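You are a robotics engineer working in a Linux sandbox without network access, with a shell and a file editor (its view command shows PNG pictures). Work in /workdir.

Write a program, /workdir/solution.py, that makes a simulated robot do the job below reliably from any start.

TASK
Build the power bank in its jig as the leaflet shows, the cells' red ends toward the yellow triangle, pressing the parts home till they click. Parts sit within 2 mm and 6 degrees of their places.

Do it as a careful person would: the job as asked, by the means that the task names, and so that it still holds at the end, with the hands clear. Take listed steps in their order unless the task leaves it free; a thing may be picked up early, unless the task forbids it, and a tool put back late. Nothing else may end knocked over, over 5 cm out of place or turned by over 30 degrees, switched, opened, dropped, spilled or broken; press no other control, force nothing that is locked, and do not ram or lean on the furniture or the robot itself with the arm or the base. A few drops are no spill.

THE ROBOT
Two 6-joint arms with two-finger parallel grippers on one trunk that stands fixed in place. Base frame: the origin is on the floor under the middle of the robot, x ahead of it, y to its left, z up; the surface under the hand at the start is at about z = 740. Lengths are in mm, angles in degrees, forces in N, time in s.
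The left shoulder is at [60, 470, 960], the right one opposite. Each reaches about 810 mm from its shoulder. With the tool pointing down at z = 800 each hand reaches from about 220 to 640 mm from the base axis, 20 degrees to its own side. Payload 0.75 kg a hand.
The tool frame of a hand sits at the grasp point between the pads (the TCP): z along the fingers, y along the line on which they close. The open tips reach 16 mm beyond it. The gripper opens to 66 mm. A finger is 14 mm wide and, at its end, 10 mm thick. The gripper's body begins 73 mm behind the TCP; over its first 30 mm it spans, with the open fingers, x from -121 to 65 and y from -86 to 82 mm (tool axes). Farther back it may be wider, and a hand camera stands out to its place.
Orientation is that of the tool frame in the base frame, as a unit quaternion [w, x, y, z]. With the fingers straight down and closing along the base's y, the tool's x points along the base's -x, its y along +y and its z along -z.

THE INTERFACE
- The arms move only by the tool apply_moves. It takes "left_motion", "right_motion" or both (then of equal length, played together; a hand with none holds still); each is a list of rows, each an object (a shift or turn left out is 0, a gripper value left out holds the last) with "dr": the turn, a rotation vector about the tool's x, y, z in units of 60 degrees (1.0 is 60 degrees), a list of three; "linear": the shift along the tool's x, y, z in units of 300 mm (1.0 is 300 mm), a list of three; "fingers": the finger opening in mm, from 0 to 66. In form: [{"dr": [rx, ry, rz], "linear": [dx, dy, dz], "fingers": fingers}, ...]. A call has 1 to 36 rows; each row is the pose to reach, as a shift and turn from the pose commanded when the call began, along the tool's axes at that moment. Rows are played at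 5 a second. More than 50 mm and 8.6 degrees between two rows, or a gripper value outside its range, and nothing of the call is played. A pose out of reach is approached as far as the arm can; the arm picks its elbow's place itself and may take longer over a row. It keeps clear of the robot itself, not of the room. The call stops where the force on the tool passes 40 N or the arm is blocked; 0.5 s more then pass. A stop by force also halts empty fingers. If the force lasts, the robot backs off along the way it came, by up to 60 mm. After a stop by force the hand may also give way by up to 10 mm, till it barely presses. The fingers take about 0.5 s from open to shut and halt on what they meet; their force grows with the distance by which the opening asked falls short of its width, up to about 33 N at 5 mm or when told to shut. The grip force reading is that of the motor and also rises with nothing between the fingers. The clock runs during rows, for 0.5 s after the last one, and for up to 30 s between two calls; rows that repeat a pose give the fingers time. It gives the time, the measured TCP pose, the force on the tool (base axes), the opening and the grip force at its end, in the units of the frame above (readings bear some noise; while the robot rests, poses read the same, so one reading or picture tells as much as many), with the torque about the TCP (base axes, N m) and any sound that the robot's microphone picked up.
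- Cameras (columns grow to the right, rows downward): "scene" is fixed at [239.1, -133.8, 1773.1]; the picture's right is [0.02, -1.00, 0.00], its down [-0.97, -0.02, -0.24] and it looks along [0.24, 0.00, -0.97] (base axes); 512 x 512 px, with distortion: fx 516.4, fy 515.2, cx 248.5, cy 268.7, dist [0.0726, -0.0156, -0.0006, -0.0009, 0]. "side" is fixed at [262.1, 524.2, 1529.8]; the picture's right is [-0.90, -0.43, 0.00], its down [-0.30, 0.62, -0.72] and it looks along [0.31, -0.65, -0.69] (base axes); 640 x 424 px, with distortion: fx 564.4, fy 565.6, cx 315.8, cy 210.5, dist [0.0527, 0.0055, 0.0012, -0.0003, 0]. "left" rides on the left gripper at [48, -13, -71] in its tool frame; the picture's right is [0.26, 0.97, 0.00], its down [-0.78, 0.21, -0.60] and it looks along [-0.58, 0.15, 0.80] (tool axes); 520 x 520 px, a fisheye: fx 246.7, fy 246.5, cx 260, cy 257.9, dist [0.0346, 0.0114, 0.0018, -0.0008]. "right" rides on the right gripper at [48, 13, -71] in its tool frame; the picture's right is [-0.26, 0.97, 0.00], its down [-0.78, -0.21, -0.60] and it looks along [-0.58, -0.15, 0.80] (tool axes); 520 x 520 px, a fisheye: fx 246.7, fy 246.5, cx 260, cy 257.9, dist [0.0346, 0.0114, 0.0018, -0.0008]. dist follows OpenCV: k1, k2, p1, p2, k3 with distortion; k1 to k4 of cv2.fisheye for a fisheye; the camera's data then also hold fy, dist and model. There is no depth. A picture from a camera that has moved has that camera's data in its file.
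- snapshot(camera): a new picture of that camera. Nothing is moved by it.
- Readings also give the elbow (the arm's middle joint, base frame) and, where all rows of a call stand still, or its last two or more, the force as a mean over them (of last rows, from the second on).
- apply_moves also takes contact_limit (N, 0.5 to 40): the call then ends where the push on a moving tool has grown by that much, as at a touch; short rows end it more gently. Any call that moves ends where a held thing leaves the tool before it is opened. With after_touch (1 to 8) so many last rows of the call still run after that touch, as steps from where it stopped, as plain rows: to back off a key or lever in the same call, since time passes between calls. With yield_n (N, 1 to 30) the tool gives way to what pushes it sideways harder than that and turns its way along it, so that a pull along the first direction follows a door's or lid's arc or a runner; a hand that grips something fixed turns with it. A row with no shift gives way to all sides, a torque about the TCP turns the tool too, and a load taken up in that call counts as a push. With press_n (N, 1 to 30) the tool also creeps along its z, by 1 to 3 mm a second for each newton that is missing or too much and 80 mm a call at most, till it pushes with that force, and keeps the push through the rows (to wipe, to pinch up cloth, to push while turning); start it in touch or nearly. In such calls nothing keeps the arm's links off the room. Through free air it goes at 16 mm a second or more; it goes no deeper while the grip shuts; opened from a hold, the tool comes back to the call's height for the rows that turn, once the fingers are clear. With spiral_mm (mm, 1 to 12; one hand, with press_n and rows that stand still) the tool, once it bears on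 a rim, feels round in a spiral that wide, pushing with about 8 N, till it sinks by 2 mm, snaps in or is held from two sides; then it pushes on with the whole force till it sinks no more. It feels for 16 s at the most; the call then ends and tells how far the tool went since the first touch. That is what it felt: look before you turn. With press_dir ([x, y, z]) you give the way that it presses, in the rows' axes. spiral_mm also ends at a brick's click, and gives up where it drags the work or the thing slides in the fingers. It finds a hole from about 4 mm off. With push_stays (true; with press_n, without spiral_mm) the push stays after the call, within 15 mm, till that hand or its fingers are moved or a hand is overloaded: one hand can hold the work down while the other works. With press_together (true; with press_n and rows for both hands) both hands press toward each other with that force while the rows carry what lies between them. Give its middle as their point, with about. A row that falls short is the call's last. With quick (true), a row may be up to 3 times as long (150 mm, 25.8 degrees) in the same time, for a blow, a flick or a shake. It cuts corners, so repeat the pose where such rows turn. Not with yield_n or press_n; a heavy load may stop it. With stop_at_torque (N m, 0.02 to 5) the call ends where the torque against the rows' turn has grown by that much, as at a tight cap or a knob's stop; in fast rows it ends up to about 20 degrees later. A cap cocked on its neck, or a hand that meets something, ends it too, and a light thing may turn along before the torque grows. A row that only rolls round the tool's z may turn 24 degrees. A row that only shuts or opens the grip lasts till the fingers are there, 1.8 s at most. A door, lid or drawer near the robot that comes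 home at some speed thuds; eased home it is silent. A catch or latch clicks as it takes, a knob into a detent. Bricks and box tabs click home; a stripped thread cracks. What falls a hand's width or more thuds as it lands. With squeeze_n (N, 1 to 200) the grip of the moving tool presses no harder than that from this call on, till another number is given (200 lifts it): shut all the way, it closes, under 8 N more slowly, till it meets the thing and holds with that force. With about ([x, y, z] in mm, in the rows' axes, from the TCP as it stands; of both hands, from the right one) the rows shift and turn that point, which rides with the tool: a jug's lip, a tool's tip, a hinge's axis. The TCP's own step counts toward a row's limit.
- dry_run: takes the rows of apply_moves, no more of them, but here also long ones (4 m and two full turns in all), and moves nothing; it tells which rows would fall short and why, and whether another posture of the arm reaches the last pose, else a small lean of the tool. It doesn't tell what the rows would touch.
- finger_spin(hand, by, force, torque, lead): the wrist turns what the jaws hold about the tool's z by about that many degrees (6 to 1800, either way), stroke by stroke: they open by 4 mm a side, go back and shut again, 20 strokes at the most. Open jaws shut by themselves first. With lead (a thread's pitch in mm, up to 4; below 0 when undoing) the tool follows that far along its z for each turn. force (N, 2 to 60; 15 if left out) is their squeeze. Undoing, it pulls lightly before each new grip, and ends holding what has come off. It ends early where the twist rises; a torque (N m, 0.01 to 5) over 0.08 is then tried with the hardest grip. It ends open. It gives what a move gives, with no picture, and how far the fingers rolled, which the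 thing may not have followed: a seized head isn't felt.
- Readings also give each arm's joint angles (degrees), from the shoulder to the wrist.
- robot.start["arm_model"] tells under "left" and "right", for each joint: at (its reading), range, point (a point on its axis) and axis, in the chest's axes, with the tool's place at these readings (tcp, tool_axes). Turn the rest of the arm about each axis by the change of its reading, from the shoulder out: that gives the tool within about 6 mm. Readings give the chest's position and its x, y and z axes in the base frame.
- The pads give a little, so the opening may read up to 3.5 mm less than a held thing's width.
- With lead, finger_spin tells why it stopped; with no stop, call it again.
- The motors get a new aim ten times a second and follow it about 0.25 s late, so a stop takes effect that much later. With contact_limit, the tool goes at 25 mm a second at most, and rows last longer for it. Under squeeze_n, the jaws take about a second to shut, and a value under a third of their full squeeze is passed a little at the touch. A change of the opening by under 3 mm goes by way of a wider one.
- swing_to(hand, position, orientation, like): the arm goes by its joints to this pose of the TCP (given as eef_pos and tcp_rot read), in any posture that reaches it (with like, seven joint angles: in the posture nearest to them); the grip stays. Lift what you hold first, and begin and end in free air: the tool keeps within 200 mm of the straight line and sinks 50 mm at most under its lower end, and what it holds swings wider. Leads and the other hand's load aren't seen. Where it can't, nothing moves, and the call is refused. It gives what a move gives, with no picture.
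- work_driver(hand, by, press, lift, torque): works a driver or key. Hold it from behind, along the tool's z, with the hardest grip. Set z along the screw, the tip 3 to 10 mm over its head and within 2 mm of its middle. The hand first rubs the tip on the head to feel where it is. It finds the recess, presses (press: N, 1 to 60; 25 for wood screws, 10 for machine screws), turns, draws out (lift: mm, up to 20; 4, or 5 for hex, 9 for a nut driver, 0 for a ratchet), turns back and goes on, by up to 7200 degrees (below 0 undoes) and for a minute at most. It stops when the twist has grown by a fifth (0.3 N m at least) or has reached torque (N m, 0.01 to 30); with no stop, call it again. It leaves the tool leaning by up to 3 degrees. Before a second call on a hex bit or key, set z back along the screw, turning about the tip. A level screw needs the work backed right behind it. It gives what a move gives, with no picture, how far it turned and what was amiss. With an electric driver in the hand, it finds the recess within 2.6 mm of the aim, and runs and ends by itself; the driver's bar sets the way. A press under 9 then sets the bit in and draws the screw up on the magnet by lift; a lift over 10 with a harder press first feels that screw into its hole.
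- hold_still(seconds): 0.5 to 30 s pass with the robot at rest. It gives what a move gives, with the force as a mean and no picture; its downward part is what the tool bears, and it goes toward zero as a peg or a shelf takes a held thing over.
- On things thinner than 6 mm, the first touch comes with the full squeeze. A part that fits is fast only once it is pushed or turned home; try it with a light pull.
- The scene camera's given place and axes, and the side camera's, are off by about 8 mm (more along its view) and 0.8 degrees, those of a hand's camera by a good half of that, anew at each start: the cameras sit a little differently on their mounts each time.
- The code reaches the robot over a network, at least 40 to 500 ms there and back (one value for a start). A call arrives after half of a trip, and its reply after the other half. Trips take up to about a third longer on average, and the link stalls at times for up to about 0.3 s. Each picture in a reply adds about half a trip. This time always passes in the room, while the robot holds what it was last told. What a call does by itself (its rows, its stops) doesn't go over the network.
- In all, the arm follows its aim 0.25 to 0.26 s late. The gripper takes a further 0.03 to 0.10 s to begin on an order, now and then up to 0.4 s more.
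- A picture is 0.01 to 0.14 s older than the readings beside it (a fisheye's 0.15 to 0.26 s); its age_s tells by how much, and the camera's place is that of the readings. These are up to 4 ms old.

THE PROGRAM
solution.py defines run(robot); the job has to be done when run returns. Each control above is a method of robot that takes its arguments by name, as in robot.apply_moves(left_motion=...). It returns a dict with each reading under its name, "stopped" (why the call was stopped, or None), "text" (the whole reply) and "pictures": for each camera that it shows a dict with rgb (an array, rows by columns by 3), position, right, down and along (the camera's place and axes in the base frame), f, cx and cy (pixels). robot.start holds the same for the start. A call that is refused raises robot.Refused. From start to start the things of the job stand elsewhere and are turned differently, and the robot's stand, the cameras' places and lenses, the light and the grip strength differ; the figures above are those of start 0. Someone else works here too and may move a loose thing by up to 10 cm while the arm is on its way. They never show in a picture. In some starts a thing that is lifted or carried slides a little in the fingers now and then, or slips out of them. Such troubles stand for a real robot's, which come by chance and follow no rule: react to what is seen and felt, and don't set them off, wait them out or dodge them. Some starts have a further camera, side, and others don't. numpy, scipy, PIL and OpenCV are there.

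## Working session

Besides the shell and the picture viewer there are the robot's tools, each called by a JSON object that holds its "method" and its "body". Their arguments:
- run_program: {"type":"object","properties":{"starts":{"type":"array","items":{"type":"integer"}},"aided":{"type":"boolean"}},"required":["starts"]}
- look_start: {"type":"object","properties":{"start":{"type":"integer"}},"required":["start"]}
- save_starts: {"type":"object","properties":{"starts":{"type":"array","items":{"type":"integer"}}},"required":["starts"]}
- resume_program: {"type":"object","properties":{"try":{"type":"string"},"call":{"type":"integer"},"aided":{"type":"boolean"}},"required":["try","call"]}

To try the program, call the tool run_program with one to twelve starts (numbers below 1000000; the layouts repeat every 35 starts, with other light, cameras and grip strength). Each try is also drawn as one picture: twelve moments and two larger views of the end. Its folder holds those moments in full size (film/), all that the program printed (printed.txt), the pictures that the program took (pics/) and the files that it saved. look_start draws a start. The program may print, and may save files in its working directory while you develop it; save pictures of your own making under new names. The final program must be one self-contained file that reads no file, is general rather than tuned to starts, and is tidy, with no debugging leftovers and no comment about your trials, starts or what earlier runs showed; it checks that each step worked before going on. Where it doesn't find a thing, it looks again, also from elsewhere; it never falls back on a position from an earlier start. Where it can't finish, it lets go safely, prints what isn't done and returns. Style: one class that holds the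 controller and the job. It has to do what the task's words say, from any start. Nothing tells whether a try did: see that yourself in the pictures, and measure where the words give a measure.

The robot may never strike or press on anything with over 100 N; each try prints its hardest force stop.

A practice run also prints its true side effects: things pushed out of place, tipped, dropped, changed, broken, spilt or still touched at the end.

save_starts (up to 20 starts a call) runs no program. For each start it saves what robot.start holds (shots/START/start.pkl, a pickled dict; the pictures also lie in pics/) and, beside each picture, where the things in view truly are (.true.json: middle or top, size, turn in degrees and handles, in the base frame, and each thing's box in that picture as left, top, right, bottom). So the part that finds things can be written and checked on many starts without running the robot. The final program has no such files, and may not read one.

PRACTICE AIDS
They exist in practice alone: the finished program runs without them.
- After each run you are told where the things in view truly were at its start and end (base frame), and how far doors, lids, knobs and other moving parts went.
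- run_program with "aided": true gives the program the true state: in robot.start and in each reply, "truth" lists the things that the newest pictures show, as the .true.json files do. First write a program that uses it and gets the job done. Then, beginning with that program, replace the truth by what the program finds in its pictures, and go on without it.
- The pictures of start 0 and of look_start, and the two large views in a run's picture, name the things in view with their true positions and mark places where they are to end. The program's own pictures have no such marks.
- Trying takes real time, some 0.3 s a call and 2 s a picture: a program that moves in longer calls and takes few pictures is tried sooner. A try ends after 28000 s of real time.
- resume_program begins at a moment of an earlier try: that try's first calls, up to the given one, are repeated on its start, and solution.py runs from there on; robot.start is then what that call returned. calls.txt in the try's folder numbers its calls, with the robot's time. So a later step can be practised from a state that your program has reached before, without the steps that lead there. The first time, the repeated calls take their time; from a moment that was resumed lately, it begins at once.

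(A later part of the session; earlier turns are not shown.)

```bash
cd /workdir; cat src/f_grips.py src/j_plan.py src/e_arms.py
```

```text
# ---------------------------------------------------------------------- grips

def skin(corners, spacing):
    """Points all over a solid with eight corners."""
    corners = corners.reshape(2, 2, 2, 3)
    counts = [int(np.linalg.norm(np.diff(corners, axis=axis), axis=-1).max() / spacing) + 2 for axis in range(3)]
    shares = np.array(list(product(*[np.linspace(0, 1, count) for count in counts])))
    shares = shares[((shares == 0) | (shares == 1)).any(1)]
    return np.einsum("in,jn,kn,ijkl->nl", *[np.array([1 - share, share]) for share in shares.T], corners)


WEDGE = np.where(box(0, 1, 0, 1, 0, 1)[:, 2:], box(-1, 9, 0.4, 2, 0, TIP), box(-18.7, 18.9, 4.9, 23.6, -34, 0))
FINGER_SKIN = np.vstack([skin(box(-7, 7, 0, 10, 13, TIP), 1.8), skin(box(-7, 7, 0, 10, -8, 10), 3.6), skin(WEDGE, 5)])
HAND_SKIN = np.vstack([skin(solid, 12) for solid in (
    box(-40, 40, -86, 86, -110, -73), box(30, 65, -33, 33, -100, -62), box(-121, -40, -36, 36, -120, -73),
    box(-22, 29, -61, 61, -73, -38), box(-45, 45, -45, 45, -240, -120))])
HAND_ENDS = np.array([(-121, 0, -73, 1), (65, 0, -62, 1)])
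CORNER, GRAIN = np.array([160.0, -520.0]), 0.5
MARGINS = (0.5, 1.5, 3.5, 8.0)
TRUNK_FRONT, TRUNK_TOP = 189.0, 822.0


def relief_of(bodies):
    """Height maps of bodies and of the robot's trunk, each grown sideways by one of the margins."""
    heights = np.full((1320, 1840), TABLE, np.float32)
    heights[:int((TRUNK_FRONT - CORNER[0]) / GRAIN)] = TRUNK_TOP
    for thing in bodies:
        model, (rot, place) = thing.model, (thing.pose[:3, :3], thing.pose[:3, 3])
        for corners, planes in zip(model.solids, np.split(model.planes, model.starts[1:])):
            corners, normals = apply(thing.pose, corners), planes[:, :3] @ rot.T
            cells = np.round((corners[:, :2] - CORNER) / GRAIN).astype(np.int32)
            low, high = np.clip(cells.min(0), 0, heights.shape), np.clip(cells.max(0) + 1, 0, heights.shape)
            if (high <= low).any() or corners[:, 2].max() <= TABLE:
                continue
            x, y = (CORNER[axis] + GRAIN * np.arange(low[axis], high[axis]) for axis in (0, 1))
            top = np.full(high - low, corners[:, 2].max())
            for normal, offset in zip(normals, planes[:, 3] - normals @ place):
                if normal[2] > 0.1:
                    top = np.minimum(top, -(offset + normal[0] * x[:, None] + normal[1] * y) / normal[2])
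            covered = cv2.fillConvexPoly(np.zeros(top.shape, np.uint8), cv2.convexHull((cells - low)[:, ::-1].copy()), 1)
            window = heights[low[0]:high[0], low[1]:high[1]]
            np.maximum(window, top * covered, out=window, casting="unsafe")
    return [cv2.dilate(heights, np.ones((int(2 * margin / GRAIN) + 1,) * 2, np.uint8)) for margin in MARGINS]


def height_at(heights, points):
    cells = np.clip(((points[..., :2] - CORNER) / GRAIN + 0.5).astype(int), 0, np.array(heights.shape) - 1)
    return heights[cells[..., 0], cells[..., 1]]


def overlap(maps, points):
    """For each height map, how far the points must rise to be above it."""
    cells = np.clip(((points[:, :2] - CORNER) / GRAIN + 0.5).astype(int), 0, np.array(maps[0].shape) - 1)
    return np.array([(heights[cells[:, 0], cells[:, 1]] - points[:, 2]).max() for heights in maps])


def finger_overlap(relief, tool, gap):
    fingers = FINGER_SKIN + (0, gap / 2, 0)
    return overlap(relief[:3], apply(tool, np.vstack([fingers, fingers * (1, -1, 1)])))


def hand_overlap(relief, tool):
    return overlap(relief[3:], apply(tool, HAND_SKIN))[0] + 4


def apart(sort, first, second):
    """How far the corners of a kind of part lie apart in two poses, on the level and in height."""
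    corners = apply(first, sort.model.corners)
    gaps = np.array([np.abs(apply(second @ twin, sort.model.corners) - corners) for twin in sort.twins])
    gaps = gaps[(gaps ** 2).sum((1, 2)).argmin()]
    return np.hypot(gaps[:, 0], gaps[:, 1]).max(), gaps[:, 2].max()


def same_room(model, first, second):
    """Whether a model takes up about the same room in two poses, whichever way round it is."""
    there, back = (apply(inverse(one) @ other, np.vstack(model.solids)) for one, other in ((first, second), (second, first)))
    return np.maximum(model.low - [there, back], [there, back] - model.high).max() < 2


def keeping_level(pose, sigma):
    """The spread of a fit in which a part that lies level is expected to stay so."""
    return np.minimum(sigma, spread(99, 99, 99, 0.2, 0.2, 99)) if np.abs(pose[2, :3]).max() > np.cos(1.5 * DEG) else sigma


def standing(model, pose, level):
    """A pose raised or lowered so that the model stands on a level."""
    return shift(z=level - apply(pose, model.corners)[:, 2].min()) @ pose


def leaning(model, pose, relief):
    """The pose in which a model comes to rest when it is lowered onto a relief."""
    points = apply(pose, skin(model.corners, 3))
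    points = points[points[:, 2] < points[:, 2].min() + 1]
    levers = np.c_[np.ones(len(points)), points[:, :2] - pose[:2, 3]]
    rise, along, across = linprog([1, 0, 0], -levers, points[:, 2] - height_at(relief[0], points),
                                  bounds=[(None, None), (-0.5, 0.5), (-0.5, 0.5)]).x
    return shift(*pose[:3, 3]) @ twist([0, 0, rise, across, -along, 0]) @ shift(*-pose[:3, 3]) @ pose


def grips(width, yaw, point, depth, cost=0.0, corner=0, pitches=(0, 8, 16, 24, 32, 40, 47)):
    """Ways to pinch a part at a point, which the pads cover by depth.

    With yaw 0 the fingers close along the part's y. Leaning pads meet the point with
    their middle, or with their lower or upper corner if corner is 1 or -1.
    """
    found = []
    for flip, pitch in product((0, 180), sorted({sign * pitch for pitch in pitches for sign in (1, -1)})):
        touch = np.array([np.sign(-pitch) * (6.5 - depth) * corner, 0, TIP - depth])
        pose = shift(*point) @ turn(z=yaw + flip) @ DOWN @ turn(y=pitch) @ shift(*-touch)
        found.append(Record(pose=pose, width=width, touch=touch, cost=cost))
    return found


def in_stances(stances, ways):
    """Grips that are given for a part as it lies in each of some stances."""
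    return [Record(**dict(vars(way), pose=inverse(stance) @ way.pose)) for stance in stances for way in ways]


def tilting_grips(width, height, depth, corner):
    """Grips that lean so far that they can stand a part up or lay it down, from its top or its bottom."""
    return in_stances(FLAT, grips(width, 0, (0, 0, height), depth, 4, corner, (40, 45, 50, 56)))


def long_grips(width, places, height, depth, scale, cost=0, corner=0):
    """Grips across a long part; those far from its middle cost more."""
    return [way for x in places for way in grips(width, 0, (x, 0, height), depth, cost + (x / scale) ** 2, corner)]


def kind(model, colour, ways, press, stances, twins=(np.eye(4),), rest=1.0, force=20):
    """A kind of part: its grips, where to press it, how it can lie, the turns that leave it as it is,
    how far above its seat it lies till it is pressed, and how hard it may be pressed."""
    return Record(model=model, colour=colour, grips=ways, press=press, stances=stances, twins=np.array(twins),
                  rest=rest, force=force)


FLAT = (np.eye(4), turn(x=180))
ON_SIDE = (turn(y=90), turn(y=-90))
PANEL_GRIPS = (grips(6, 90, (0, 0, 7), 2.2) + grips(38.7, 0, (0, 0, 6), 2.5, 3, 1) + tilting_grips(38.7, 6, 1.2, -1)
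               + in_stances(ON_SIDE, grips(18.6, 90, (0, 0, 0.8), 2, 1, 1) + grips(38.7, 0, (0, 0, 0), 1.3, 3, 1)))
KINDS = {
    "lower shell": kind(LOWER_SHELL, RUST, long_grips(47.8, (0, -25, -50), -1, 4, 25), None, FLAT, rest=0),
    "cell": kind(CELL, GREEN, long_grips(18, (0, 10, -10, 20, -20), 0, 2.5, 12) + long_grips(18, (0, 18, -18), 0, 1.2, 12, 6, 1),
                 (0, 0, 9), FLAT[:1], [turn(x=roll) for roll in (0, 8, -8, 16, -16, 22, -22, 28, -28, 33, -33)], 7, 32),
    "charge board": kind(CHARGE_BOARD, NAVY, grips(40, 0, (0, 0, -1.7), 0.9, 0, 1) + grips(22, 90, (0, 0, -1.7), 0.9, 1, 1),
                         (0, 5, -0.6), FLAT),
    "indicator": kind(INDICATOR, (135, 138, 140), grips(20, 0, (0, 0, 2), 2.2, 0, 1) + grips(12, 90, (0, 0, 2), 2.2, 0, 1)
                      + tilting_grips(20, 2.6, 1.2, 0), (0, 0, 4.8), FLAT + ON_SIDE),
    "button": kind(BUTTON, BLACK, grips(9, 0, (0, 0, 5), 2.2, 0, 1) + tilting_grips(9, 4, 2.2, -1)
                   + in_stances(ON_SIDE[:1], grips(9, 0, (0, 0, 0), 2, 1, 1) + grips(15, 90, (0, 0, 0.5), 2, 1, 1)), (0, 0, 7.5),
                   FLAT + ON_SIDE[:1], [turn(z=yaw) for yaw in range(0, 360, 30)]),
    "torch panel": kind(TORCH_PANEL, WHITE, PANEL_GRIPS, (0, 0, 9.3), FLAT[:1] + ON_SIDE, FLAT),
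    "port panel": kind(PORT_PANEL, BLACK, PANEL_GRIPS, (0, 0, 9.3), FLAT + ON_SIDE),
    "upper shell": kind(UPPER_SHELL, ORANGE, long_grips(47.8, (0, -25, -50), 0.5, 3.5, 25), (0, 0, 5.4), FLAT),
    "window": kind(WINDOW, BLACK, grips(17, 90, (0, 0, 0.9), 1.3, 0, 1) + grips(25, 0, (0, 0, 0.9), 1.3, 0, 1),
                   (0, 0, 1.5), FLAT)}

# The leaflet's steps: each part with the place of its middle above the lower shell's underside.
STEPS = (("lower shell", 0, 0, 6.7), ("cell", -23.1, 11, 11), ("cell", 45.4, 11, 11), ("cell", -23.1, -11, 11),
         ("cell", 45.4, -11, 11), ("charge board", -69.2, 0, 10.2), ("indicator", -69.2, 6.85, 14.1),
         ("button", -69.2, -12, 16.8), ("torch panel", 84.7, 0, 11.3), ("port panel", -84.7, 0, 11.3),
         ("upper shell", 0, 0, 16.6), ("window", -69.2, 6.85, 23.3))
BED = 19.4

# Where the parts board has stands for parts.
STANDS = {"lower shell": (-52, 108), "upper shell": (-52, 28), "charge board": (100, 108), "indicator": (100, 50),
          "window": (100, -40)}


def stand_of(name):
    return shift(*STANDS[name], CRADLES.high[2] - KINDS[name].model.low[2])


    # ---------------------------------------------------------------- planning

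    def strain(self, arm, tools):
        """What tool poses cost for their lean; endless where the arm cannot work."""
        shape_, tools = tools.shape[:-2], tools.reshape(-1, 4, 4)
        lean = np.arccos(np.clip(-tools[:, 2, 2], -1, 1)) / DEG
        chosen = np.flatnonzero((lean < 52) & ((tools[:, 2] @ HAND_ENDS.T).min(1) > TABLE + 4))
        farther = tools[chosen]
        farther[:, :2, 3] += 7 * unit(farther[:, :2, 3] - arm.shoulder[:2])
        joints = self.solve(arm, farther)
        usable = within_reach(joints) & self.reaches(arm, shift(z=40) @ tools[chosen])
        costs = np.full(len(tools), np.inf)
        costs[chosen[usable]] = ((lean[chosen] / 12) ** 2 + np.maximum(np.abs(joints[:, 5]) - 140, 0) / 10)[usable]
        return costs.reshape(shape_)

    def doubt(self, arm, tool):
        """What a tool pose costs for being like those that have been tried in this step already."""
        gaps = [np.abs(pose - tool)[:3] / (0.5, 0.5, 0.5, 12) for other, pose in self.tried if other is arm]
        return sum(4 / (1 + (gap ** 2).sum()) for gap in gaps)

    def hold(self, arm, grip, poses, strains, relief, seating):
        """The cheapest way to have a part in a grip: which of its twin poses, the opening and the height."""
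        best = Record(cost=np.inf)
        for index in np.argsort(strains):
            if strains[index] >= best.cost:
                break
            tool = poses[index] @ grip.pose
            bulk, shut = hand_overlap(relief, tool), finger_overlap(relief, tool, grip.width)
            burden = strains[index] + self.doubt(arm, tool)
            for play, cost in ((2.5, 0),) if seating else ((16, 0), (9, 0.7), (4, 2.5)):
                gap = min(grip.width + play, 66)
                depths = np.maximum(finger_overlap(relief, tool, gap), shut)
                if seating:
                    rise = max(depths[0] + 0.3, bulk, 0)
                    cost += burden + 0.4 * rise if rise < 15 else np.inf
                else:
                    rise = 0
                    cost += burden + np.clip(depths + 0.3, 0, 1) @ (12, 3, 1) if bulk < 0 else np.inf
                    cost += np.inf if depths[0] > 1.5 else 0
                if cost < best.cost:
                    best = Record(cost=cost, arm=arm, grip=grip, pose=poses[index], gap=gap, rise=rise, seating=seating)
        return best

    def free_spots(self, part, relief, stances):
        """Poses in which a part can be set down on level ground between the arms."""
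        heights, model = relief[2][::4, ::4], part.model
        x, y = CORNER[:, None, None] + 4 * GRAIN * np.indices(heights.shape)
        room = sum(cv2.distanceTransform((np.abs(heights - level) < 0.3).astype(np.uint8), cv2.DIST_L2, 5)
                   for level in (TABLE, TABLE + 5)) * 4 * GRAIN
        room = np.minimum(room, x - self.tray.pose[0, 3] + TRAY.high[0])
        beyond = np.max([np.hypot(x - arm.shoulder[0], y - arm.shoulder[1]) for arm in self.arms], 0) - 575
        cost = np.where(room > 7, (np.maximum(beyond, 0) / 40) ** 2 + np.maximum(25 - room, 0) / 6, np.inf)
        foot, spots = skin(model.corners, 2.5), []
        for index in range(14):
            cell = np.unravel_index(cost.argmin(), cost.shape)
            cost[np.hypot(x - x[cell], y - y[cell]) < (16 if index < 8 else 70)] = np.inf
            for stance, yaw in product(stances, range(0, 360, 30)):
                pose = standing(model, shift(x[cell], y[cell]) @ turn(z=yaw) @ stance, heights[cell])
                points = apply(pose, foot)
                if height_at(relief[2], points).max() - 0.3 < heights[cell] < height_at(relief[0], points).min() + 0.3:
                    spots.append(pose)
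        return spots

    def route(self, part, spots, relief):
        """The cost and the first two holds of the cheapest way to a part's seat, by way of any of some spots.

        The costs of taking the part at each place, and of leaving it there, begin as bounds
        and are worked out only where the cheapest route leads.
        """
        sort, holder = part.kind, self.holder(part)
        grips_ = sort.grips + [part.grip] * bool(holder)
        ways, places = list(product(self.arms, grips_)), [part.pose, self.seat_of(part)] + spots
        tilts = (0, 9, -9) if len(sort.stances) > 2 else (0,)
        twins, upright = np.vstack([sort.twins @ turn(y=tilt) for tilt in tilts]), len(sort.twins)
        tools = twins @ np.array([grip.pose for grip in grips_])[:, None]
        strains = np.array([np.vstack([self.strain(arm, place @ tools) for arm in self.arms]) for place in places])
        strains[1] *= 2
        strains[..., upright:] += 6
        strains[:2, :, upright:] = np.inf
        shares = np.array([grip.cost / 2 for _, grip in ways])
        costs = np.array([strains[..., :upright].min(2), strains.min(2)]) + shares
        costs[0, 1] = costs[1, 0] = np.inf
        holds = {}
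        if holder:
            way = (1 + (holder is self.right)) * len(grips_) - 1
            costs[0, 0], holds[0, 0, way] = np.where(np.arange(len(ways)) == way, 0, np.inf), None
        for _ in range(1500):
            total, steps = cheapest_route(*costs)
            fresh = [step for step in steps if step not in holds]
            if not fresh:
                return Record(cost=total, holds=[holds[step] for step in steps[:2]],
                              least=costs[0, 0].min() + costs[1, 1].min() + DETOUR_COST)
            for leaving, place, way in fresh:
                count = len(twins) if leaving else upright
                hold = self.hold(*ways[way], places[place] @ twins, strains[place, way, :count], relief, place == 1)
                hold.place = places[place]
                holds[leaving, place, way], costs[leaving, place, way] = hold, hold.cost + shares[way]
        return Record(cost=np.inf, holds=[], least=np.inf)

    def plan(self, part):
        """The holds at both ends of a part's next move: to its seat, or to a spot from which it is seated better."""
        relief = relief_of(self.scenery(part))
        best = self.route(part, [], relief)
        if not best.cost < best.least + DETOUR_COST:
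            stances = part.kind.stances if part.pose[2, 2] < 0.7 and len(part.kind.stances) > 2 else part.kind.stances[:1]
            best = min(best, self.route(part, self.free_spots(part, relief, stances), relief), key=lambda route: route.cost)
        return best.holds

    def turning_hold(self, part):
        """A hold askew across a part that cannot be taken as it lies; closing the fingers turns it."""
        model, relief, best = part.model, relief_of(self.scenery(part)), Record(cost=np.inf)
        length = int(np.argmax(model.high - model.low))
        along = shift(*part.pose[:3, 3]) @ turn(z=np.arctan2(part.pose[1, length], part.pose[0, length]) / DEG)
        extent = np.ptp(apply(inverse(along) @ part.pose, model.corners), axis=0)
        for skew, place in product((25, -25, 40, -40, 55, -55), (0, 0.25, -0.25)):
            width = extent[1] / np.cos(skew * DEG) + 14 * np.tan(abs(skew) * DEG)
            if width > 61:
                continue
            for grip in grips(width, skew, (place * extent[0], 0, 0), min(extent[2] / 3.6, 5), corner=1):
                grip.pose = inverse(part.pose) @ along @ grip.pose
                for arm in self.arms:
                    hold = self.hold(arm, grip, part.pose[None], self.strain(arm, part.pose @ grip.pose[None]), relief, False)
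                    hold.cost += abs(skew) / 20 + 8 * abs(place)
                    best = min(best, hold, key=lambda option: option.cost)
        if np.isinf(best.cost):
            raise Mishap(f"the {part.name} lies where the hands cannot take it")
        return best

    def effort(self, part, pose, relief):
        """The least cost of taking a part in a pose."""
        poses, least = pose @ part.kind.twins, np.inf
        for arm, grip in product(self.arms, part.kind.grips):
            if grip.cost < least:
                hold = self.hold(arm, grip, poses, self.strain(arm, poses @ grip.pose), relief, False)
                least = min(least, grip.cost + hold.cost)
        return least

    def choose_among_equals(self, part):
        """Lets a step use that one of the loose parts of its kind which is easiest to take."""
        equals = [other for other in self.parts if other.kind is part.kind and not other.done and other.pose is not None]
        if len(equals) > 1:
            other = min(equals, key=lambda one: self.effort(one, one.pose, relief_of(self.scenery(one))))
            part.pose, other.pose, part.last_seen, other.last_seen = other.pose, part.pose, other.last_seen, part.last_seen

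    def fingertip(self, ways, pose, relief):
        """Of some ways to touch a part in a pose with shut fingers, the best one and the arm for it."""
        tools = pose @ [way.pose for way in ways]
        clutter = np.array([np.clip(finger_overlap(relief, tool, 0) + 0.3, 0, 1) @ (60, 12, 2)
                            + 1000 * (hand_overlap(relief, tool) > 0) for tool in tools])
        costs = np.array([self.strain(arm, tools) + clutter + 2 * arm.parked + [self.doubt(arm, tool) for tool in tools]
                          + np.abs(self.solve(arm, tools)[:, 5] - arm.joints[5]) / 200 for arm in self.arms])
        side, index = np.unravel_index(costs.argmin(), costs.shape)
        return Record(cost=costs.min(), arm=self.arms[side], pose=tools[index], touch=ways[index].touch)

# ----------------------------------------------------------------------- arms
# Joint angles are in degrees: waist, shoulder, elbow, swivel, pitch and roll.

LINK, CRANK, HAND, TIP = 300.0, 60.0, 200.0, 16.0
REACH = 591.0
JOINT_LOW = np.array([-120, -95, 10, -150, 12, -168])
JOINT_HIGH = np.array([120, 69, 165, 150, 121, 168])
STIFFNESS = np.array([100, 265, 227, 37, 37, 20]) * 1000 * DEG
FRICTION = np.array([0.09, 0.9, 0.3, 0.07, 0.14, 0.12])
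DOWN = np.diag([-1.0, 1.0, -1.0, 1.0])


def tool_pose(shoulder, joints):
    waist, lift, elbow, swivel, pitch, roll = joints
    return (shift(*shoulder) @ turn(z=waist) @ turn(y=lift) @ shift(CRANK, 0, LINK) @ turn(y=elbow)
            @ shift(z=LINK) @ turn(z=swivel) @ turn(y=pitch) @ turn(z=roll) @ shift(z=HAND))


def joint_angles(shoulder, poses):
    """The joint angles for a tool pose, or for an array of them."""
    x, y, z = np.moveaxis(poses[..., :3, 3] - HAND * poses[..., :3, 2] - shoulder, -1, 0)
    upper, crank = np.hypot(LINK, CRANK), np.arctan2(CRANK, LINK)
    bend = np.arccos(np.clip((x * x + y * y + z * z - upper ** 2 - LINK ** 2) / (2 * upper * LINK), -1, 1))
    lift = np.arctan2(np.hypot(x, y), z) - np.arctan2(LINK * np.sin(bend), upper + LINK * np.cos(bend))
    waist = np.arctan2(y, x)
    cosine, sine = np.cos(waist)[..., None], np.sin(waist)[..., None]
    out, aside = cosine * poses[..., 0, :] + sine * poses[..., 1, :], cosine * poses[..., 1, :] - sine * poses[..., 0, :]
    cosine, sine = np.cos(lift + bend)[..., None], np.sin(lift + bend)[..., None]
    across, along = cosine * out - sine * poses[..., 2, :], sine * out + cosine * poses[..., 2, :]
    return np.stack([waist, lift - crank, bend + crank, np.arctan2(aside[..., 2], across[..., 2]),
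                     np.arccos(np.clip(along[..., 2], -1, 1)), np.arctan2(along[..., 1], -along[..., 0])], -1) / DEG


def within_reach(joints):
    least_elbow = 2 * np.arccos(REACH / (np.hypot(LINK, CRANK) + LINK)) + np.arctan2(CRANK, LINK)
    return (joints[..., 2] * DEG > least_elbow) & ((joints > JOINT_LOW) & (joints < JOINT_HIGH)).all(-1)


def droop(joints):
    """How far the motors must aim beyond the joints to bear the arm's weight."""
    upper, fore = np.sin(np.cumsum(joints[1:3]) * DEG)
    return np.array([0, -0.5 - 0.72 * upper - 0.54 * fore, -0.4 * fore, 0, 0, 0])


def joint_errors(calibration, joints):
    """How far the links stand off their motors: a constant, and a sag under their own weight."""
    upper, fore, hand = np.moveaxis(np.sin(np.cumsum(joints[..., [1, 2, 4]], -1) * DEG), -1, 0)
    errors = np.zeros_like(joints) + calibration[:6]
    errors[..., [1, 2, 4]] += calibration[6:9] * np.stack([(upper + fore) / 2 - 0.7, fore - 0.8, hand], -1)
    return errors


def camera_mount(side, calibration):
    """The pose of a hand's camera in the tool frame; side is 1 on the left and -1 on the right."""
    axes = np.array([[0.2558 * side, 0.9667, 0], [-0.776, 0.2049 * side, -0.5965], [-0.5765, 0.1532 * side, 0.8026]])
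    place = np.array([48, -13 * side, -71]) + calibration[9:12]
    return camera_pose(dict(right=axes[0], down=axes[1], along=axes[2], position=place)) @ turn(*calibration[12:15])


def read_pose(reply, name):
    w, *axis = unit(np.array(reply[name + "_tcp_rot"], float))
    return twist([*reply[name + "_eef_pos"], *(unit(np.array(axis)) * 2 * np.arctan2(np.linalg.norm(axis), w))])


def quaternion(pose):
    rotation = untwist(pose)[3:]
    angle = np.linalg.norm(rotation)
    return [float(value) for value in (np.cos(angle / 2), *(unit(rotation) * np.sin(angle / 2)))]


def finger_bodies(tool, gap):
    """The two wedges, followed by the two bulks."""
    return [body(FINGERS[side][piece], tool @ shift(y=side * gap / 2)) for piece in (0, 1) for side in (1, -1)]
```

```bash
cd /workdir; cat > an27.py <<'EOF'
import json,glob,numpy as np
R=[json.loads(l) for f in sorted(glob.glob('runs/027_start*/pecks.jsonl')) for l in open(f)]
print(len(R))
from collections import defaultdict
G=defaultdict(list)
for r in R:G[(r['part'],r['start'])].append(r)
for (p,s),L in sorted(G.items()):
    r=L[0]
    print(p[:5],s,r['arm'][0],'w',r['w'],'lean',r['lean'],'h %.1f'%r['h'],' '.join(('%s%s%.0f'%('sr'[1-x['v']] ,'o' if any(x['o']) else '',x['e'][2]))+('!' if x['slid'] else '')+('*' if any(x['heard']) else '') for x in L))
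EOF
./py an27.py
```

```text
670
lower 0 l w 47.8 lean 8 h 2.1 r2 ro4 s4 so6 r5 ro5 s4 so6 r6 ro6 s4 so5 r9 ro7 s4 so5 r6 r6 r5 r5 r6 r7 r6 r6
lower 1 l w 47.8 lean 8 h 2.1 r1 ro3! r4 r4 r5 r5 r6 r6 r5 r6
lower 3 l w 47.8 lean 0 h 2.1 r-0 ro2 s3 so3 r3 ro4 s6 so4 r5 ro5 s4 so5 r5 ro5 s5 so6 r5 r7 r5 r6 r4 r6 r6 r5
lower 6 l w 47.8 lean 2 h 2.1 r1 ro2 s2 so3 r2 ro2 s2 so3 r3 ro2 s2 so3 r3 ro3 s3 so3
lower 7 l w 47.8 lean 0 h 2.1 r1 ro1 s4 so4 r5 ro5 s5 so5 r6 ro6 s6 so6 r6 ro6 s5 so7 r6 r5 r6 r6 r5 r6 r5 r5
lower 8 l w 47.8 lean 1 h 2.1 r-0 ro1 s1 so3 r3 ro4 s2 so4 r3 ro2 s2 so2 r3 ro3 s3 so4 r3 r4 r3 r4 r6! r3
lower 9 l w 47.8 lean 1 h 2.1 r2 ro2 s2 so3 r4 ro5 s3 so4 r4 ro3 s4 so4 r4 ro3 s3 so3 r4 r3 r3 r3 r3 r3 r4 r4
lower 10 l w 47.8 lean 1 h 2.1 r3 ro5 s4 so4 r3 ro3 s4 so4 r4 ro4 s4 so4 r5 ro5 s4 so4 r4 r3 r4 r3 r4 r5 r4 r4
lower 12 l w 47.8 lean 0 h 2.1 r1 ro1 s2 so4 r3 ro3 s3 so4 r3 ro3 s4! r3 r3 r3
lower 31 l w 47.8 lean 0 h 2.1 r1 ro3 s4 so4 r4 ro4 s4 so5 r4 ro3 s4 so4 r3 ro3 s3 so5 r4 r3 r4 r3 r4 r3 r3 r4
port  0 r w 6 lean 8 h 4.7 r3 ro4 s5 so5 r8 ro7 s8 so8 r9 ro8 s8 so7 r8 ro8 s7 so5 r7 r6 r7 r9 r8 r6 r7 r9
port  7 r w 6 lean 8 h 4.7 r2 ro3 s2 so4 r5 ro5 s7 so8 r7 ro7 s4 so6 r7 ro8!
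port  8 l w 6 lean 2 h 4.7 r1 ro3 s3 so3 r2 ro2 s4 so2 r4 ro3 s2 so3 r2 ro2 s2 so3 r3
port  9 l w 6 lean 1 h 4.7 r4 ro2 s3 so3 r4 ro1 s1 so1 r4 ro4 s0 so3 r4 ro4 s1 so1 r3 r3 r4
port  31 l w 6 lean 8 h 4.7 r3 ro3 s3 so3 r2 ro2 s2 so3 r3 ro3 s3 so3 r2 ro4 s3 so3 r3
torch 0 l w 6 lean 16 h 4.7 r4 ro4 s3 so6 r6 ro8 s7 so6 r7 ro10 s6 so6 r9 ro10 s8 so10 r8 r8 r8 r9 r8 r9 r12 r8
torch 1 l w 6 lean 16 h 4.7 r4 ro2 s4 so5 r6 ro8 s10 so6 r8 ro7 s4 so8 r9 ro7 s7 so7 r8 r11 r10 r6 r7 r8 r7 r8 r5 r3 r5 r5 r5 r6 r5 r8
torch 3 l w 6 lean 2 h 4.7 r3 ro3 s5 so7 r8 ro5 s3 so5 r5 ro8 s8 so4 r6 ro6 s6 so7 r7 r8 r8 r7 r6 r6 r6 r5 r4 r4 r4 r7 r5 r5 r4 r5 r5 r5 r5 r6 r5 r7 r7 r6 r3 r5 r4 r5 r6 r7 r6 r6
torch 6 l w 6 lean 1 h 4.7 r0 ro2 s4 so4 r3 ro4 s4 so4 r4 ro4 s4 so5 r4 ro4 s4 so4 r4 r4 r4 r4 r4 r4 r5 r4 r3 r4
torch 7 l w 6 lean 9 h 4.7 r4 ro3 s4 so6 r8 ro7 s7 so8 r8 ro7 s9 so7 r6 ro7 s8 so6 r7 r7 r6 r6 r6 r6 r6 r7
torch 8 l w 6 lean 1 h 4.7 r0 ro5 s6 so5 r6 ro5 s6 so5 r5 ro5 s6 so6 r4 ro6 s6 so4 r4 r4 r5 r5 r5 r6 r4 r5
torch 9 l w 6 lean 1 h 4.7 r0 ro2 s5 so5 r5 ro5 s4 so5 r5 ro5 s5 so5 r5 ro4 s6 so6 r5 r5 r5 r5 r5 r5 r5 r5
torch 10 l w 6 lean 2 h 4.7 r3 ro3 s5 so5 r6 ro5 s6 so5 r6 ro6 s6 so5 r5 ro6 s5 so4 r5 r5 r5 r6 r6 r5 r5 r6 r3 r3 r3 r4 r4 r4 r5 r5 r5 r5 r5 r5 r5 r5 r5 r5
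torch 12 l w 6 lean 1 h 4.7 r4 ro4 s5 so5 r5 ro5 s5 so5 r6 ro5 s5 so6 r5 ro5 s7 so7 r7 r7 r6 r6 r6 r6 r7 r7
torch 31 l w 6 lean 1 h 4.7 r3 ro3 s2 so3 r4 ro3 s4 so5 r5 ro4 s5 so4 r5 ro3 s4 so5 r5 r4 r6 r5 r6 r5 r5 r4
upper 0 r w 47.8 lean 18 h 4.4 r5 ro4 s5 so6 r6 ro7 s7 so5 r7 ro7 s9 so7 r9 ro8 s7 so7 r9 r7
upper 7 l w 47.8 lean 24 h 4.4 r4 ro4 s5 so5 r5 ro5 s6 so6 r5 ro5 s5 so5 r5 ro6 s5 so6 r5 r6 r5 r6 r6 r5 r5 r6 r5 r6 r4 r7 r7 r7 r7 r7
upper 9 l w 47.8 lean 2 h 4.4 r4 ro4* s3* so6 r3 ro6 s5 so2 r5 ro4! r3 r6 r4 r4! r3 r4
upper 31 l w 47.8 lean 16 h 4.4 r6 ro6 s6 so1 r6 ro5 s6 so6 r4 ro6 s5 so5! r6 r4 r5 r5 r6
```

```bash
cd /workdir; cat > an27b.py <<'EOF'
import json,glob,sys,numpy as np
s,p=sys.argv[1:3]
for l in open('runs/027_start%s/pecks.jsonl'%s):
    r=json.loads(l)
    if r['part'].startswith(p):print(r['k'],r['v'],r['o'],'e',r['e'],'f',r['f'],'up',r['up'][:3],'d',r['d'],r['n'])
EOF
./py an27b.py 7 low | head -20; ./py an27b.py 9 torch | head -12
```

```text
0 0 [0.0, 0.0] e [-0.49, 0.41, 0.6, -0.21, 0.05, 0.04] f [-9.5, 8.7, 4.9] up [-0.31, 0.26, -4.92] d [0.01, -0.0, 0.02, 0.04, 0.01, 0.0] 135
1 0 [0.61, -0.6] e [0.1, 0.07, 1.34, 0.13, 0.0, -0.12] f [-11.8, 13.7, 3.0] up [-0.04, -0.11, -2.7] d [-0.0, 0.0, 0.0, 0.04, -0.01, 0.01] 138
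2 1 [-0.0, 0.0] e [0.53, -0.19, 4.34, -0.42, -0.22, 0.15] f [2.7, -3.3, 5.4] up [-1.82, 1.7, -2.38] d [0.0, -0.01, -0.03, -0.02, -0.01, 0.0] 141
3 1 [-1.09, 0.71] e [-0.47, -0.32, 3.75, -0.36, -0.35, -0.12] f [-1.2, 1.7, 4.6] up [-0.71, 1.43, -1.8] d [0.01, -0.0, 0.01, 0.0, 0.01, 0.01] 144
4 0 [0.0, -0.0] e [0.97, -1.09, 4.78, -0.17, -0.51, -0.01] f [-11.6, 13.1, 2.2] up [-0.38, 0.32, -0.52] d [-0.0, 0.01, 0.01, 0.0, -0.01, 0.01] 147
5 0 [-0.43, -0.49] e [1.1, -1.43, 5.28, -0.12, -0.63, 0.3] f [-11.0, 12.5, 2.5] up [0.69, 0.11, 1.49] d [-0.0, -0.0, 0.0, -0.02, 0.0, 0.0] 150
6 1 [-0.0, -0.0] e [1.56, -1.24, 4.91, -0.34, -0.22, 0.3] f [0.8, 0.6, 3.8] up [-0.2, 0.39, -0.95] d [0.0, -0.01, -0.01, 0.02, 0.0, 0.0] 153
7 1 [0.01, 0.12] e [1.65, -0.93, 4.95, -0.66, -0.25, -0.05] f [-0.7, 0.4, 5.7] up [-0.05, 0.22, -1.29] d [-0.0, 0.01, 0.01, 0.03, -0.01, 0.01] 156
8 0 [0.0, 0.0] e [0.65, -1.22, 5.92, -0.31, -0.32, -0.04] f [-10.6, 12.6, 3.3] up [0.12, -0.16, 0.03] d [0.0, 0.0, -0.0, -0.01, 0.01, 0.01] 159
9 0 [0.27, 1.08] e [1.07, 0.15, 5.59, -0.13, -0.54, -0.13] f [-11.0, 13.6, 3.0] up [-0.22, 0.32, -0.39] d [0.0, 0.0, -0.01, -0.0, -0.01, -0.0] 162
10 1 [-0.0, -0.0] e [1.16, -1.09, 6.22, -0.33, -0.34, 0.33] f [-1.3, 0.0, 4.1] up [-0.38, 0.62, 0.56] d [-0.0, -0.01, -0.0, -0.01, 0.0, 0.0] 165
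11 1 [0.25, -1.0] e [0.91, -2.47, 6.18, -0.31, -0.3, -0.03] f [-2.3, 3.5, 5.3] up [0.59, -0.61, 1.59] d [-0.0, 0.01, 0.0, 0.02, -0.01, 0.01] 168
12 0 [-0.0, 0.0] e [0.27, -0.39, 5.98, -0.42, -0.52, 0.03] f [-7.2, 9.4, 4.0] up [-0.01, 0.39, -1.37] d [-0.0, 0.0, 0.0, 0.02, 0.0, 0.01] 171
13 0 [-0.07, 0.92] e [0.33, -0.81, 5.65, -0.27, -0.58, 0.31] f [-10.8, 11.8, 3.0] up [-0.73, -0.05, 0.37] d [0.0, -0.0, -0.01, -0.02, 0.0, -0.0] 174
14 1 [0.0, 0.0] e [0.83, -0.1, 5.09, -0.18, -0.09, -0.17] f [-0.4, 0.0, 5.5] up [0.32, 0.14, -0.69] d [-0.0, -0.01, 0.0, 0.03, -0.01, 0.0] 177
15 1 [-0.01, -0.56] e [0.79, -2.65, 6.94, -0.46, -0.27, 0.27] f [1.9, -2.2, 5.6] up [0.06, 1.19, -0.18] d [0.0, 0.01, -0.01, -0.05, 0.01, 0.01] 180
16 0 [-0.0, -0.0] e [0.48, -2.23, 5.89, -0.4, -0.49, 0.11] f [-12.7, 13.6, 2.1] up [0.06, -1.78, 0.01] d [-0.0, 0.01, 0.01, 0.05, -0.01, 0.01] 183
17 0 [0.0, -0.0] e [0.83, -1.14, 5.23, -0.27, -0.53, 0.15] f [-10.3, 11.2, 2.9] up [-0.61, 0.15, 0.17] d [0.0, -0.0, -0.0, -0.01, 0.01, 0.0] 186
18 0 [-0.0, -0.0] e [1.75, -1.63, 6.38, -0.42, -0.64, 0.05] f [-10.5, 12.8, 2.0] up [0.52, -0.36, 0.73] d [-0.0, 0.0, -0.0, 0.01, -0.0, 0.0] 189
19 0 [0.0, -0.0] e [1.11, -1.25, 5.85, -0.3, -0.52, -0.03] f [-7.8, 8.7, 4.3] up [-0.14, 0.03, -0.51] d [-0.0, -0.0, 0.0, 0.0, 0.0, 0.0] 192
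0 0 [0.0, 0.0] e [-0.15, 0.04, 0.31, -0.15, 0.0, -0.03] f [-9.4, 5.9, 2.7] up [-0.79, 0.31, -5.0] d [0.03, 0.13, -0.02, 0.17, -0.14, -0.2] 268
1 0 [-0.51, -0.73] e [-1.11, -1.3, 2.44, 0.0, -0.09, 0.16] f [-12.7, 7.4, 4.4] up [-1.45, -0.24, -2.04] d [-0.04, -0.09, 0.03, -0.16, 0.01, -0.06] 271
2 1 [0.0, 0.0] e [-0.5, 0.71, 4.77, -0.09, 0.15, -0.03] f [-10.4, 4.7, 7.8] up [-0.43, 0.09, -2.22] d [-0.03, 0.05, 0.03, 0.03, 0.03, -0.01] 274
3 1 [0.66, -0.62] e [1.03, -0.72, 4.61, 0.06, -0.23, -0.2] f [1.9, -0.5, 5.4] up [-0.61, 0.36, -1.2] d [-0.01, 0.02, 0.04, -0.02, 0.0, 0.0] 277
4 0 [0.0, -0.0] e [-0.25, -0.09, 5.13, -0.27, -0.27, -0.02] f [-10.9, 5.7, 3.8] up [0.46, 0.06, 0.1] d [-0.04, 0.03, 0.04, 0.05, 0.07, 0.11] 280
5 0 [-1.08, -0.71] e [-1.21, -2.3, 5.19, -0.13, -0.27, -0.09] f [-12.3, 7.6, 4.0] up [0.79, -0.67, -0.22] d [-0.01, 0.04, 0.06, -0.0, 0.07, 0.02] 283
6 1 [0.0, 0.0] e [-0.3, -0.04, 3.81, 0.06, -0.04, -0.07] f [-0.4, 1.8, 4.6] up [-0.6, 0.28, -0.61] d [0.01, -0.02, 0.05, 0.03, -0.04, -0.11] 286
7 1 [0.26, 0.2] e [0.06, -0.04, 4.92, -0.16, -0.24, 0.18] f [-1.0, -0.1, 5.3] up [1.36, -0.13, 1.05] d [-0.0, -0.04, 0.03, -0.12, -0.02, 0.0] 289
8 0 [0.0, -0.0] e [0.38, -0.71, 4.7, -0.02, -0.3, -0.37] f [-9.6, 5.0, 4.0] up [-0.84, -0.33, -0.06] d [-0.01, -0.0, 0.03, -0.08, -0.03, -0.06] 292
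9 0 [0.49, -1.07] e [1.01, -1.03, 5.14, 0.29, -0.36, 0.05] f [-10.7, 5.9, 3.0] up [-0.62, -0.09, 0.74] d [-0.01, 0.06, 0.04, 0.12, 0.01, -0.02] 295
10 1 [-0.0, -0.0] e [1.11, 0.38, 4.58, -0.25, -0.35, -0.05] f [0.4, -1.0, 6.3] up [0.18, 0.25, 0.28] d [-0.02, -0.01, 0.0, -0.02, -0.03, 0.1] 298
11 1 [-0.82, 0.89] e [-0.65, -0.07, 4.53, -0.2, -0.24, -0.33] f [2.4, -0.7, 7.3] up [-0.88, 1.14, -1.81] d [0.03, 0.03, 0.04, 0.2, -0.08, -0.11] 301
```

```bash
cd /workdir; cat lg; echo; grep -v "asm\|  held" runs/027_start6/log.txt | awk '/STEP 8/{p=1} p' | cut -c1-190 | head -50
```

```text
#!/bin/bash
# lg run start from to : compact log
f=$(ls -d /workdir/runs/$1_start$2)/log.txt
awk -v a=${3:-0} -v b=${4:-99999} '{n=$1; gsub(/[\[\]]/,"",n); if (n+0>=a && n+0<=b) print}' $f | grep -v ' asm ' | sed -E 's/ up1.00//g; s/ +/ /g; s/\[ /[/g; s/ \]/]/g; s/; the commanded pose is now the measured one//; s/ t0\)/)/' | cut -c1-190

 198   588 STEP 8 torch panel cpu 108 mem 221
 198   588  plan torch panel right w6 g0.0 take 0.0 lean 0 gap 22 leave 0.0 lean 0 rise 0.0 (array([320., -38., 754.]), 30, 'up1.0') 1.0s
 203   602   refit torch panel 0.53 107 [ 0.02 -0.09 -0.22 -0.   -0.01  0.33] (547.5 -196.0 749.2 h106.7 up1.00) TRUE(546 -205 749 h105 t0) #35
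 203   602   locate torch panel at [ 547. -196.] 0.64 m28 (547.5 -196.0 749.0 h-73.3 up1.00) TRUE(546 -205 749 h105 t0) #36 2.3s
 205   607   refit torch panel 0.51 237 [-0.04 -0.04 -0.16 -0.   -0.02  0.07] (547.4 -196.1 749.0 h106.8 up1.00) TRUE(546 -205 749 h105 t0) #37
 205   607   locate torch panel at [ 547. -196.] 0.60 m54 (547.4 -196.0 749.1 h-73.2 up1.00) TRUE(546 -205 749 h105 t0) #38 2.5s
 208   620   settle 3 [-0.25  0.31 -0.06]
 216   638   release (319.1 -37.6 754.2 h30.0 up1.00) seat (444.4 207.3 770.7 h0.9 up1.00) gap 5.0 [-1.3 -2.2  7.5]
 220   644   refit torch panel 0.74 120 [-0.3  -0.22 -0.13 -0.04  0.04 -0.37] (318.7 -37.9 754.2 h29.6 up1.00) TRUE(320 -43 754 h29 t0) #41
 220   644  plan torch panel left w6 g0.0 take 0.0 lean 0 gap 22 leave 0.0 lean 0 rise 0.0 SEAT 0.1s
 226   661   refit torch panel 0.76 86 [ 0.81 -0.62  0.35  0.01 -0.03  0.42] (319.5 -38.5 754.5 h30.1 up1.00) TRUE(320 -43 754 h29 t0) #42
 228   664   refit torch panel 0.74 190 [-0.17  0.02 -0.13 -0.01 -0.03 -0.02] (319.4 -38.4 754.4 h30.0 up1.00) TRUE(320 -43 754 h29 t0) #43
 230   671   settle 2 [ 0.09 -0.53  0.2 ]
 310   868   release (446.5 206.3 779.1 h1.1 up1.00) seat (444.3 207.5 770.4 h1.1 up1.00) gap 5.1 [-1.   0.   9.3]
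 314   874   refit torch panel 0.55 69 [-1.91  0.2  -0.13 -0.15 -0.4  -0.86] (442.5 207.4 771.1 h0.2 up1.00) TRUE(442 199 775 h-1 t94) #71
 314   874   locate torch panel at [443. 207.] 0.99 m110 (436.5 206.8 774.0 h162.3 up-0.02) TRUE(442 199 775 h-1 t94) #72 3.8s
 314   874 RECOVER the torch panel is not where it was
 321   892   locate torch panel at [437. 207.] 0.93 m282 (436.5 206.4 773.5 h-158.8 up0.02) TRUE(442 199 775 h-1 t94) #73 4.7s
 321   892  plan torch panel left w38.7 g4.0 take 11.6 lean 39 gap 54.7 leave 18.2 lean 41 rise 0.0 (array([318., -38., 754.]), 90, 'up1.0') 3.3s
 324   908   refit torch panel 0.99 202 [-0.03  0.3   0.23  0.01  0.04  0.03] (436.6 206.7 773.7 h-157.5 up0.02) TRUE(442 199 775 h-1 t94) #74
 326   910   refit torch panel 0.94 430 [ 0.01 -0.17 -0.23  0.02  0.08  0.03] (436.5 206.7 773.5 h-155.0 up0.02) TRUE(442 199 775 h-1 t94) #75
 327   915   settle 1 [ 0.1   0.11 -0.35]
 337   938   release (319.3 -39.7 755.7 h90.1 up0.99) seat (444.1 207.7 770.7 h1.0 up1.00) gap 38.1 [0.7 2.  8.4]
 346   958   locate torch panel at [319. -40.] 0.88 m156 (320.4 -38.3 754.9 h89.9 up1.00) TRUE(322 -44 754 h-91 t180) #78 2.6s
 346   958  plan torch panel left w6 g0.0 take 0.2 lean 0 gap 22 leave 0.2 lean 0 rise 0.0 SEAT 0.1s
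 350   972   refit torch panel 0.77 124 [ 0.1  -0.02 -0.25  0.01  0.01  0.31] (320.5 -38.3 754.7 h90.3 up1.00) TRUE(322 -44 754 h-91 t180) #79
 352   975   refit torch panel 0.69 274 [-0.26  0.07 -0.15  0.03  0.04 -0.12] (320.2 -38.2 754.5 h90.1 up1.00) TRUE(322 -44 754 h-91 t180) #80
 354   982   settle 2 [ 0.41 -0.39  0.12]
 365  1009   release (445.3 205.2 777.1 h1.2 up1.00) seat (443.8 207.0 771.0 h1.1 up1.00) gap 5.1 [ 1.6 -1.3 11.1]
 369  1015   refit torch panel 0.32 127 [-0.75 -0.32  0.23  0.22 -0.18  0.85] (443.9 207.3 772.1 h1.1 up1.00) TRUE(449 201 776 h179 t164) #84
 369  1015   locate torch panel at [444. 207.] 0.64 m45 (441.8 208.6 781.0 h177.2 up0.98) TRUE(449 201 776 h179 t164) #85 2.6s
 369  1015 RECOVER the torch panel is not where it was
 374  1029 overview scene
 380  1046   locate torch panel at [442. 209.] 0.74 m98 (442.9 208.5 774.7 h0.8 up0.97) TRUE(449 201 776 h179 t164) #86 3.1s
 380  1046  plan torch panel left w6 g0.0 take 0.6 lean 8 gap 22 leave 1.1 lean 8 rise 0.0 SEAT 0.2s
 384  1062   refit torch panel 0.71 109 [ 0.43 -0.08 -0.19 -0.23 -0.29  0.47] (443.3 208.4 774.5 h1.3 up0.96) TRUE(449 201 776 h179 t164) #87
 386  1064   refit torch panel 0.56 244 [-0.39 -0.2   0.09  0.16  0.3  -0.57] (443.0 208.2 774.6 h0.7 up0.97) TRUE(449 201 776 h179 t164) #88
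 386  1064   locate torch panel at [443. 208.] 0.66 m93 (442.2 208.2 775.0 h-0.4 up0.97) TRUE(449 201 776 h179 t164) #89 3.0s
 388  1075   settle 2 [ 0.1  -0.37  1.23]
 400  1099   release (445.1 205.6 777.5 h0.8 up1.00) seat (444.1 207.4 771.2 h0.8 up1.00) gap 5.3 [-0.4 -0.4  9.3]
 404  1104   refit torch panel 0.36 116 [-0.16  0.15  0.29 -0.   -0.45 -0.64] (443.9 207.8 771.8 h0.4 up1.00) TRUE(449 200 776 h179 t164) #94
 404  1104   locate torch panel at [444. 208.] 0.59 m39 (442.3 209.3 780.6 h176.9 up0.98) TRUE(449 200 776 h179 t164) #95 1.8s
 404  1104 RECOVER the torch panel is not where it was
 412  1124   locate torch panel at [442. 209.] 0.85 m127 (443.6 208.1 774.7 h1.1 up0.96) TRUE(449 200 776 h179 t164) #96 2.0s
 415  1136   settle 2 [-0.24 -0.08  0.21]
 417  1140   push left 4 [-2.26  2.27  2.18] [-3.9  2.6  3.6]
 418  1142   push left 8 [-4.33  3.68 -1.19] [-7.2  4.8 10.6]
 419  1144   push left 12 [-3.8   4.37 -1.53] [-12.6  11.   18.4]
 420  1146   push left 16 [-1.73  5.11 -1.88] [ 1.8  1.  22.9]
 421  1148   push left 20 [-1.25  6.02 -2.06] [-7.9  7.6 24.5]
```

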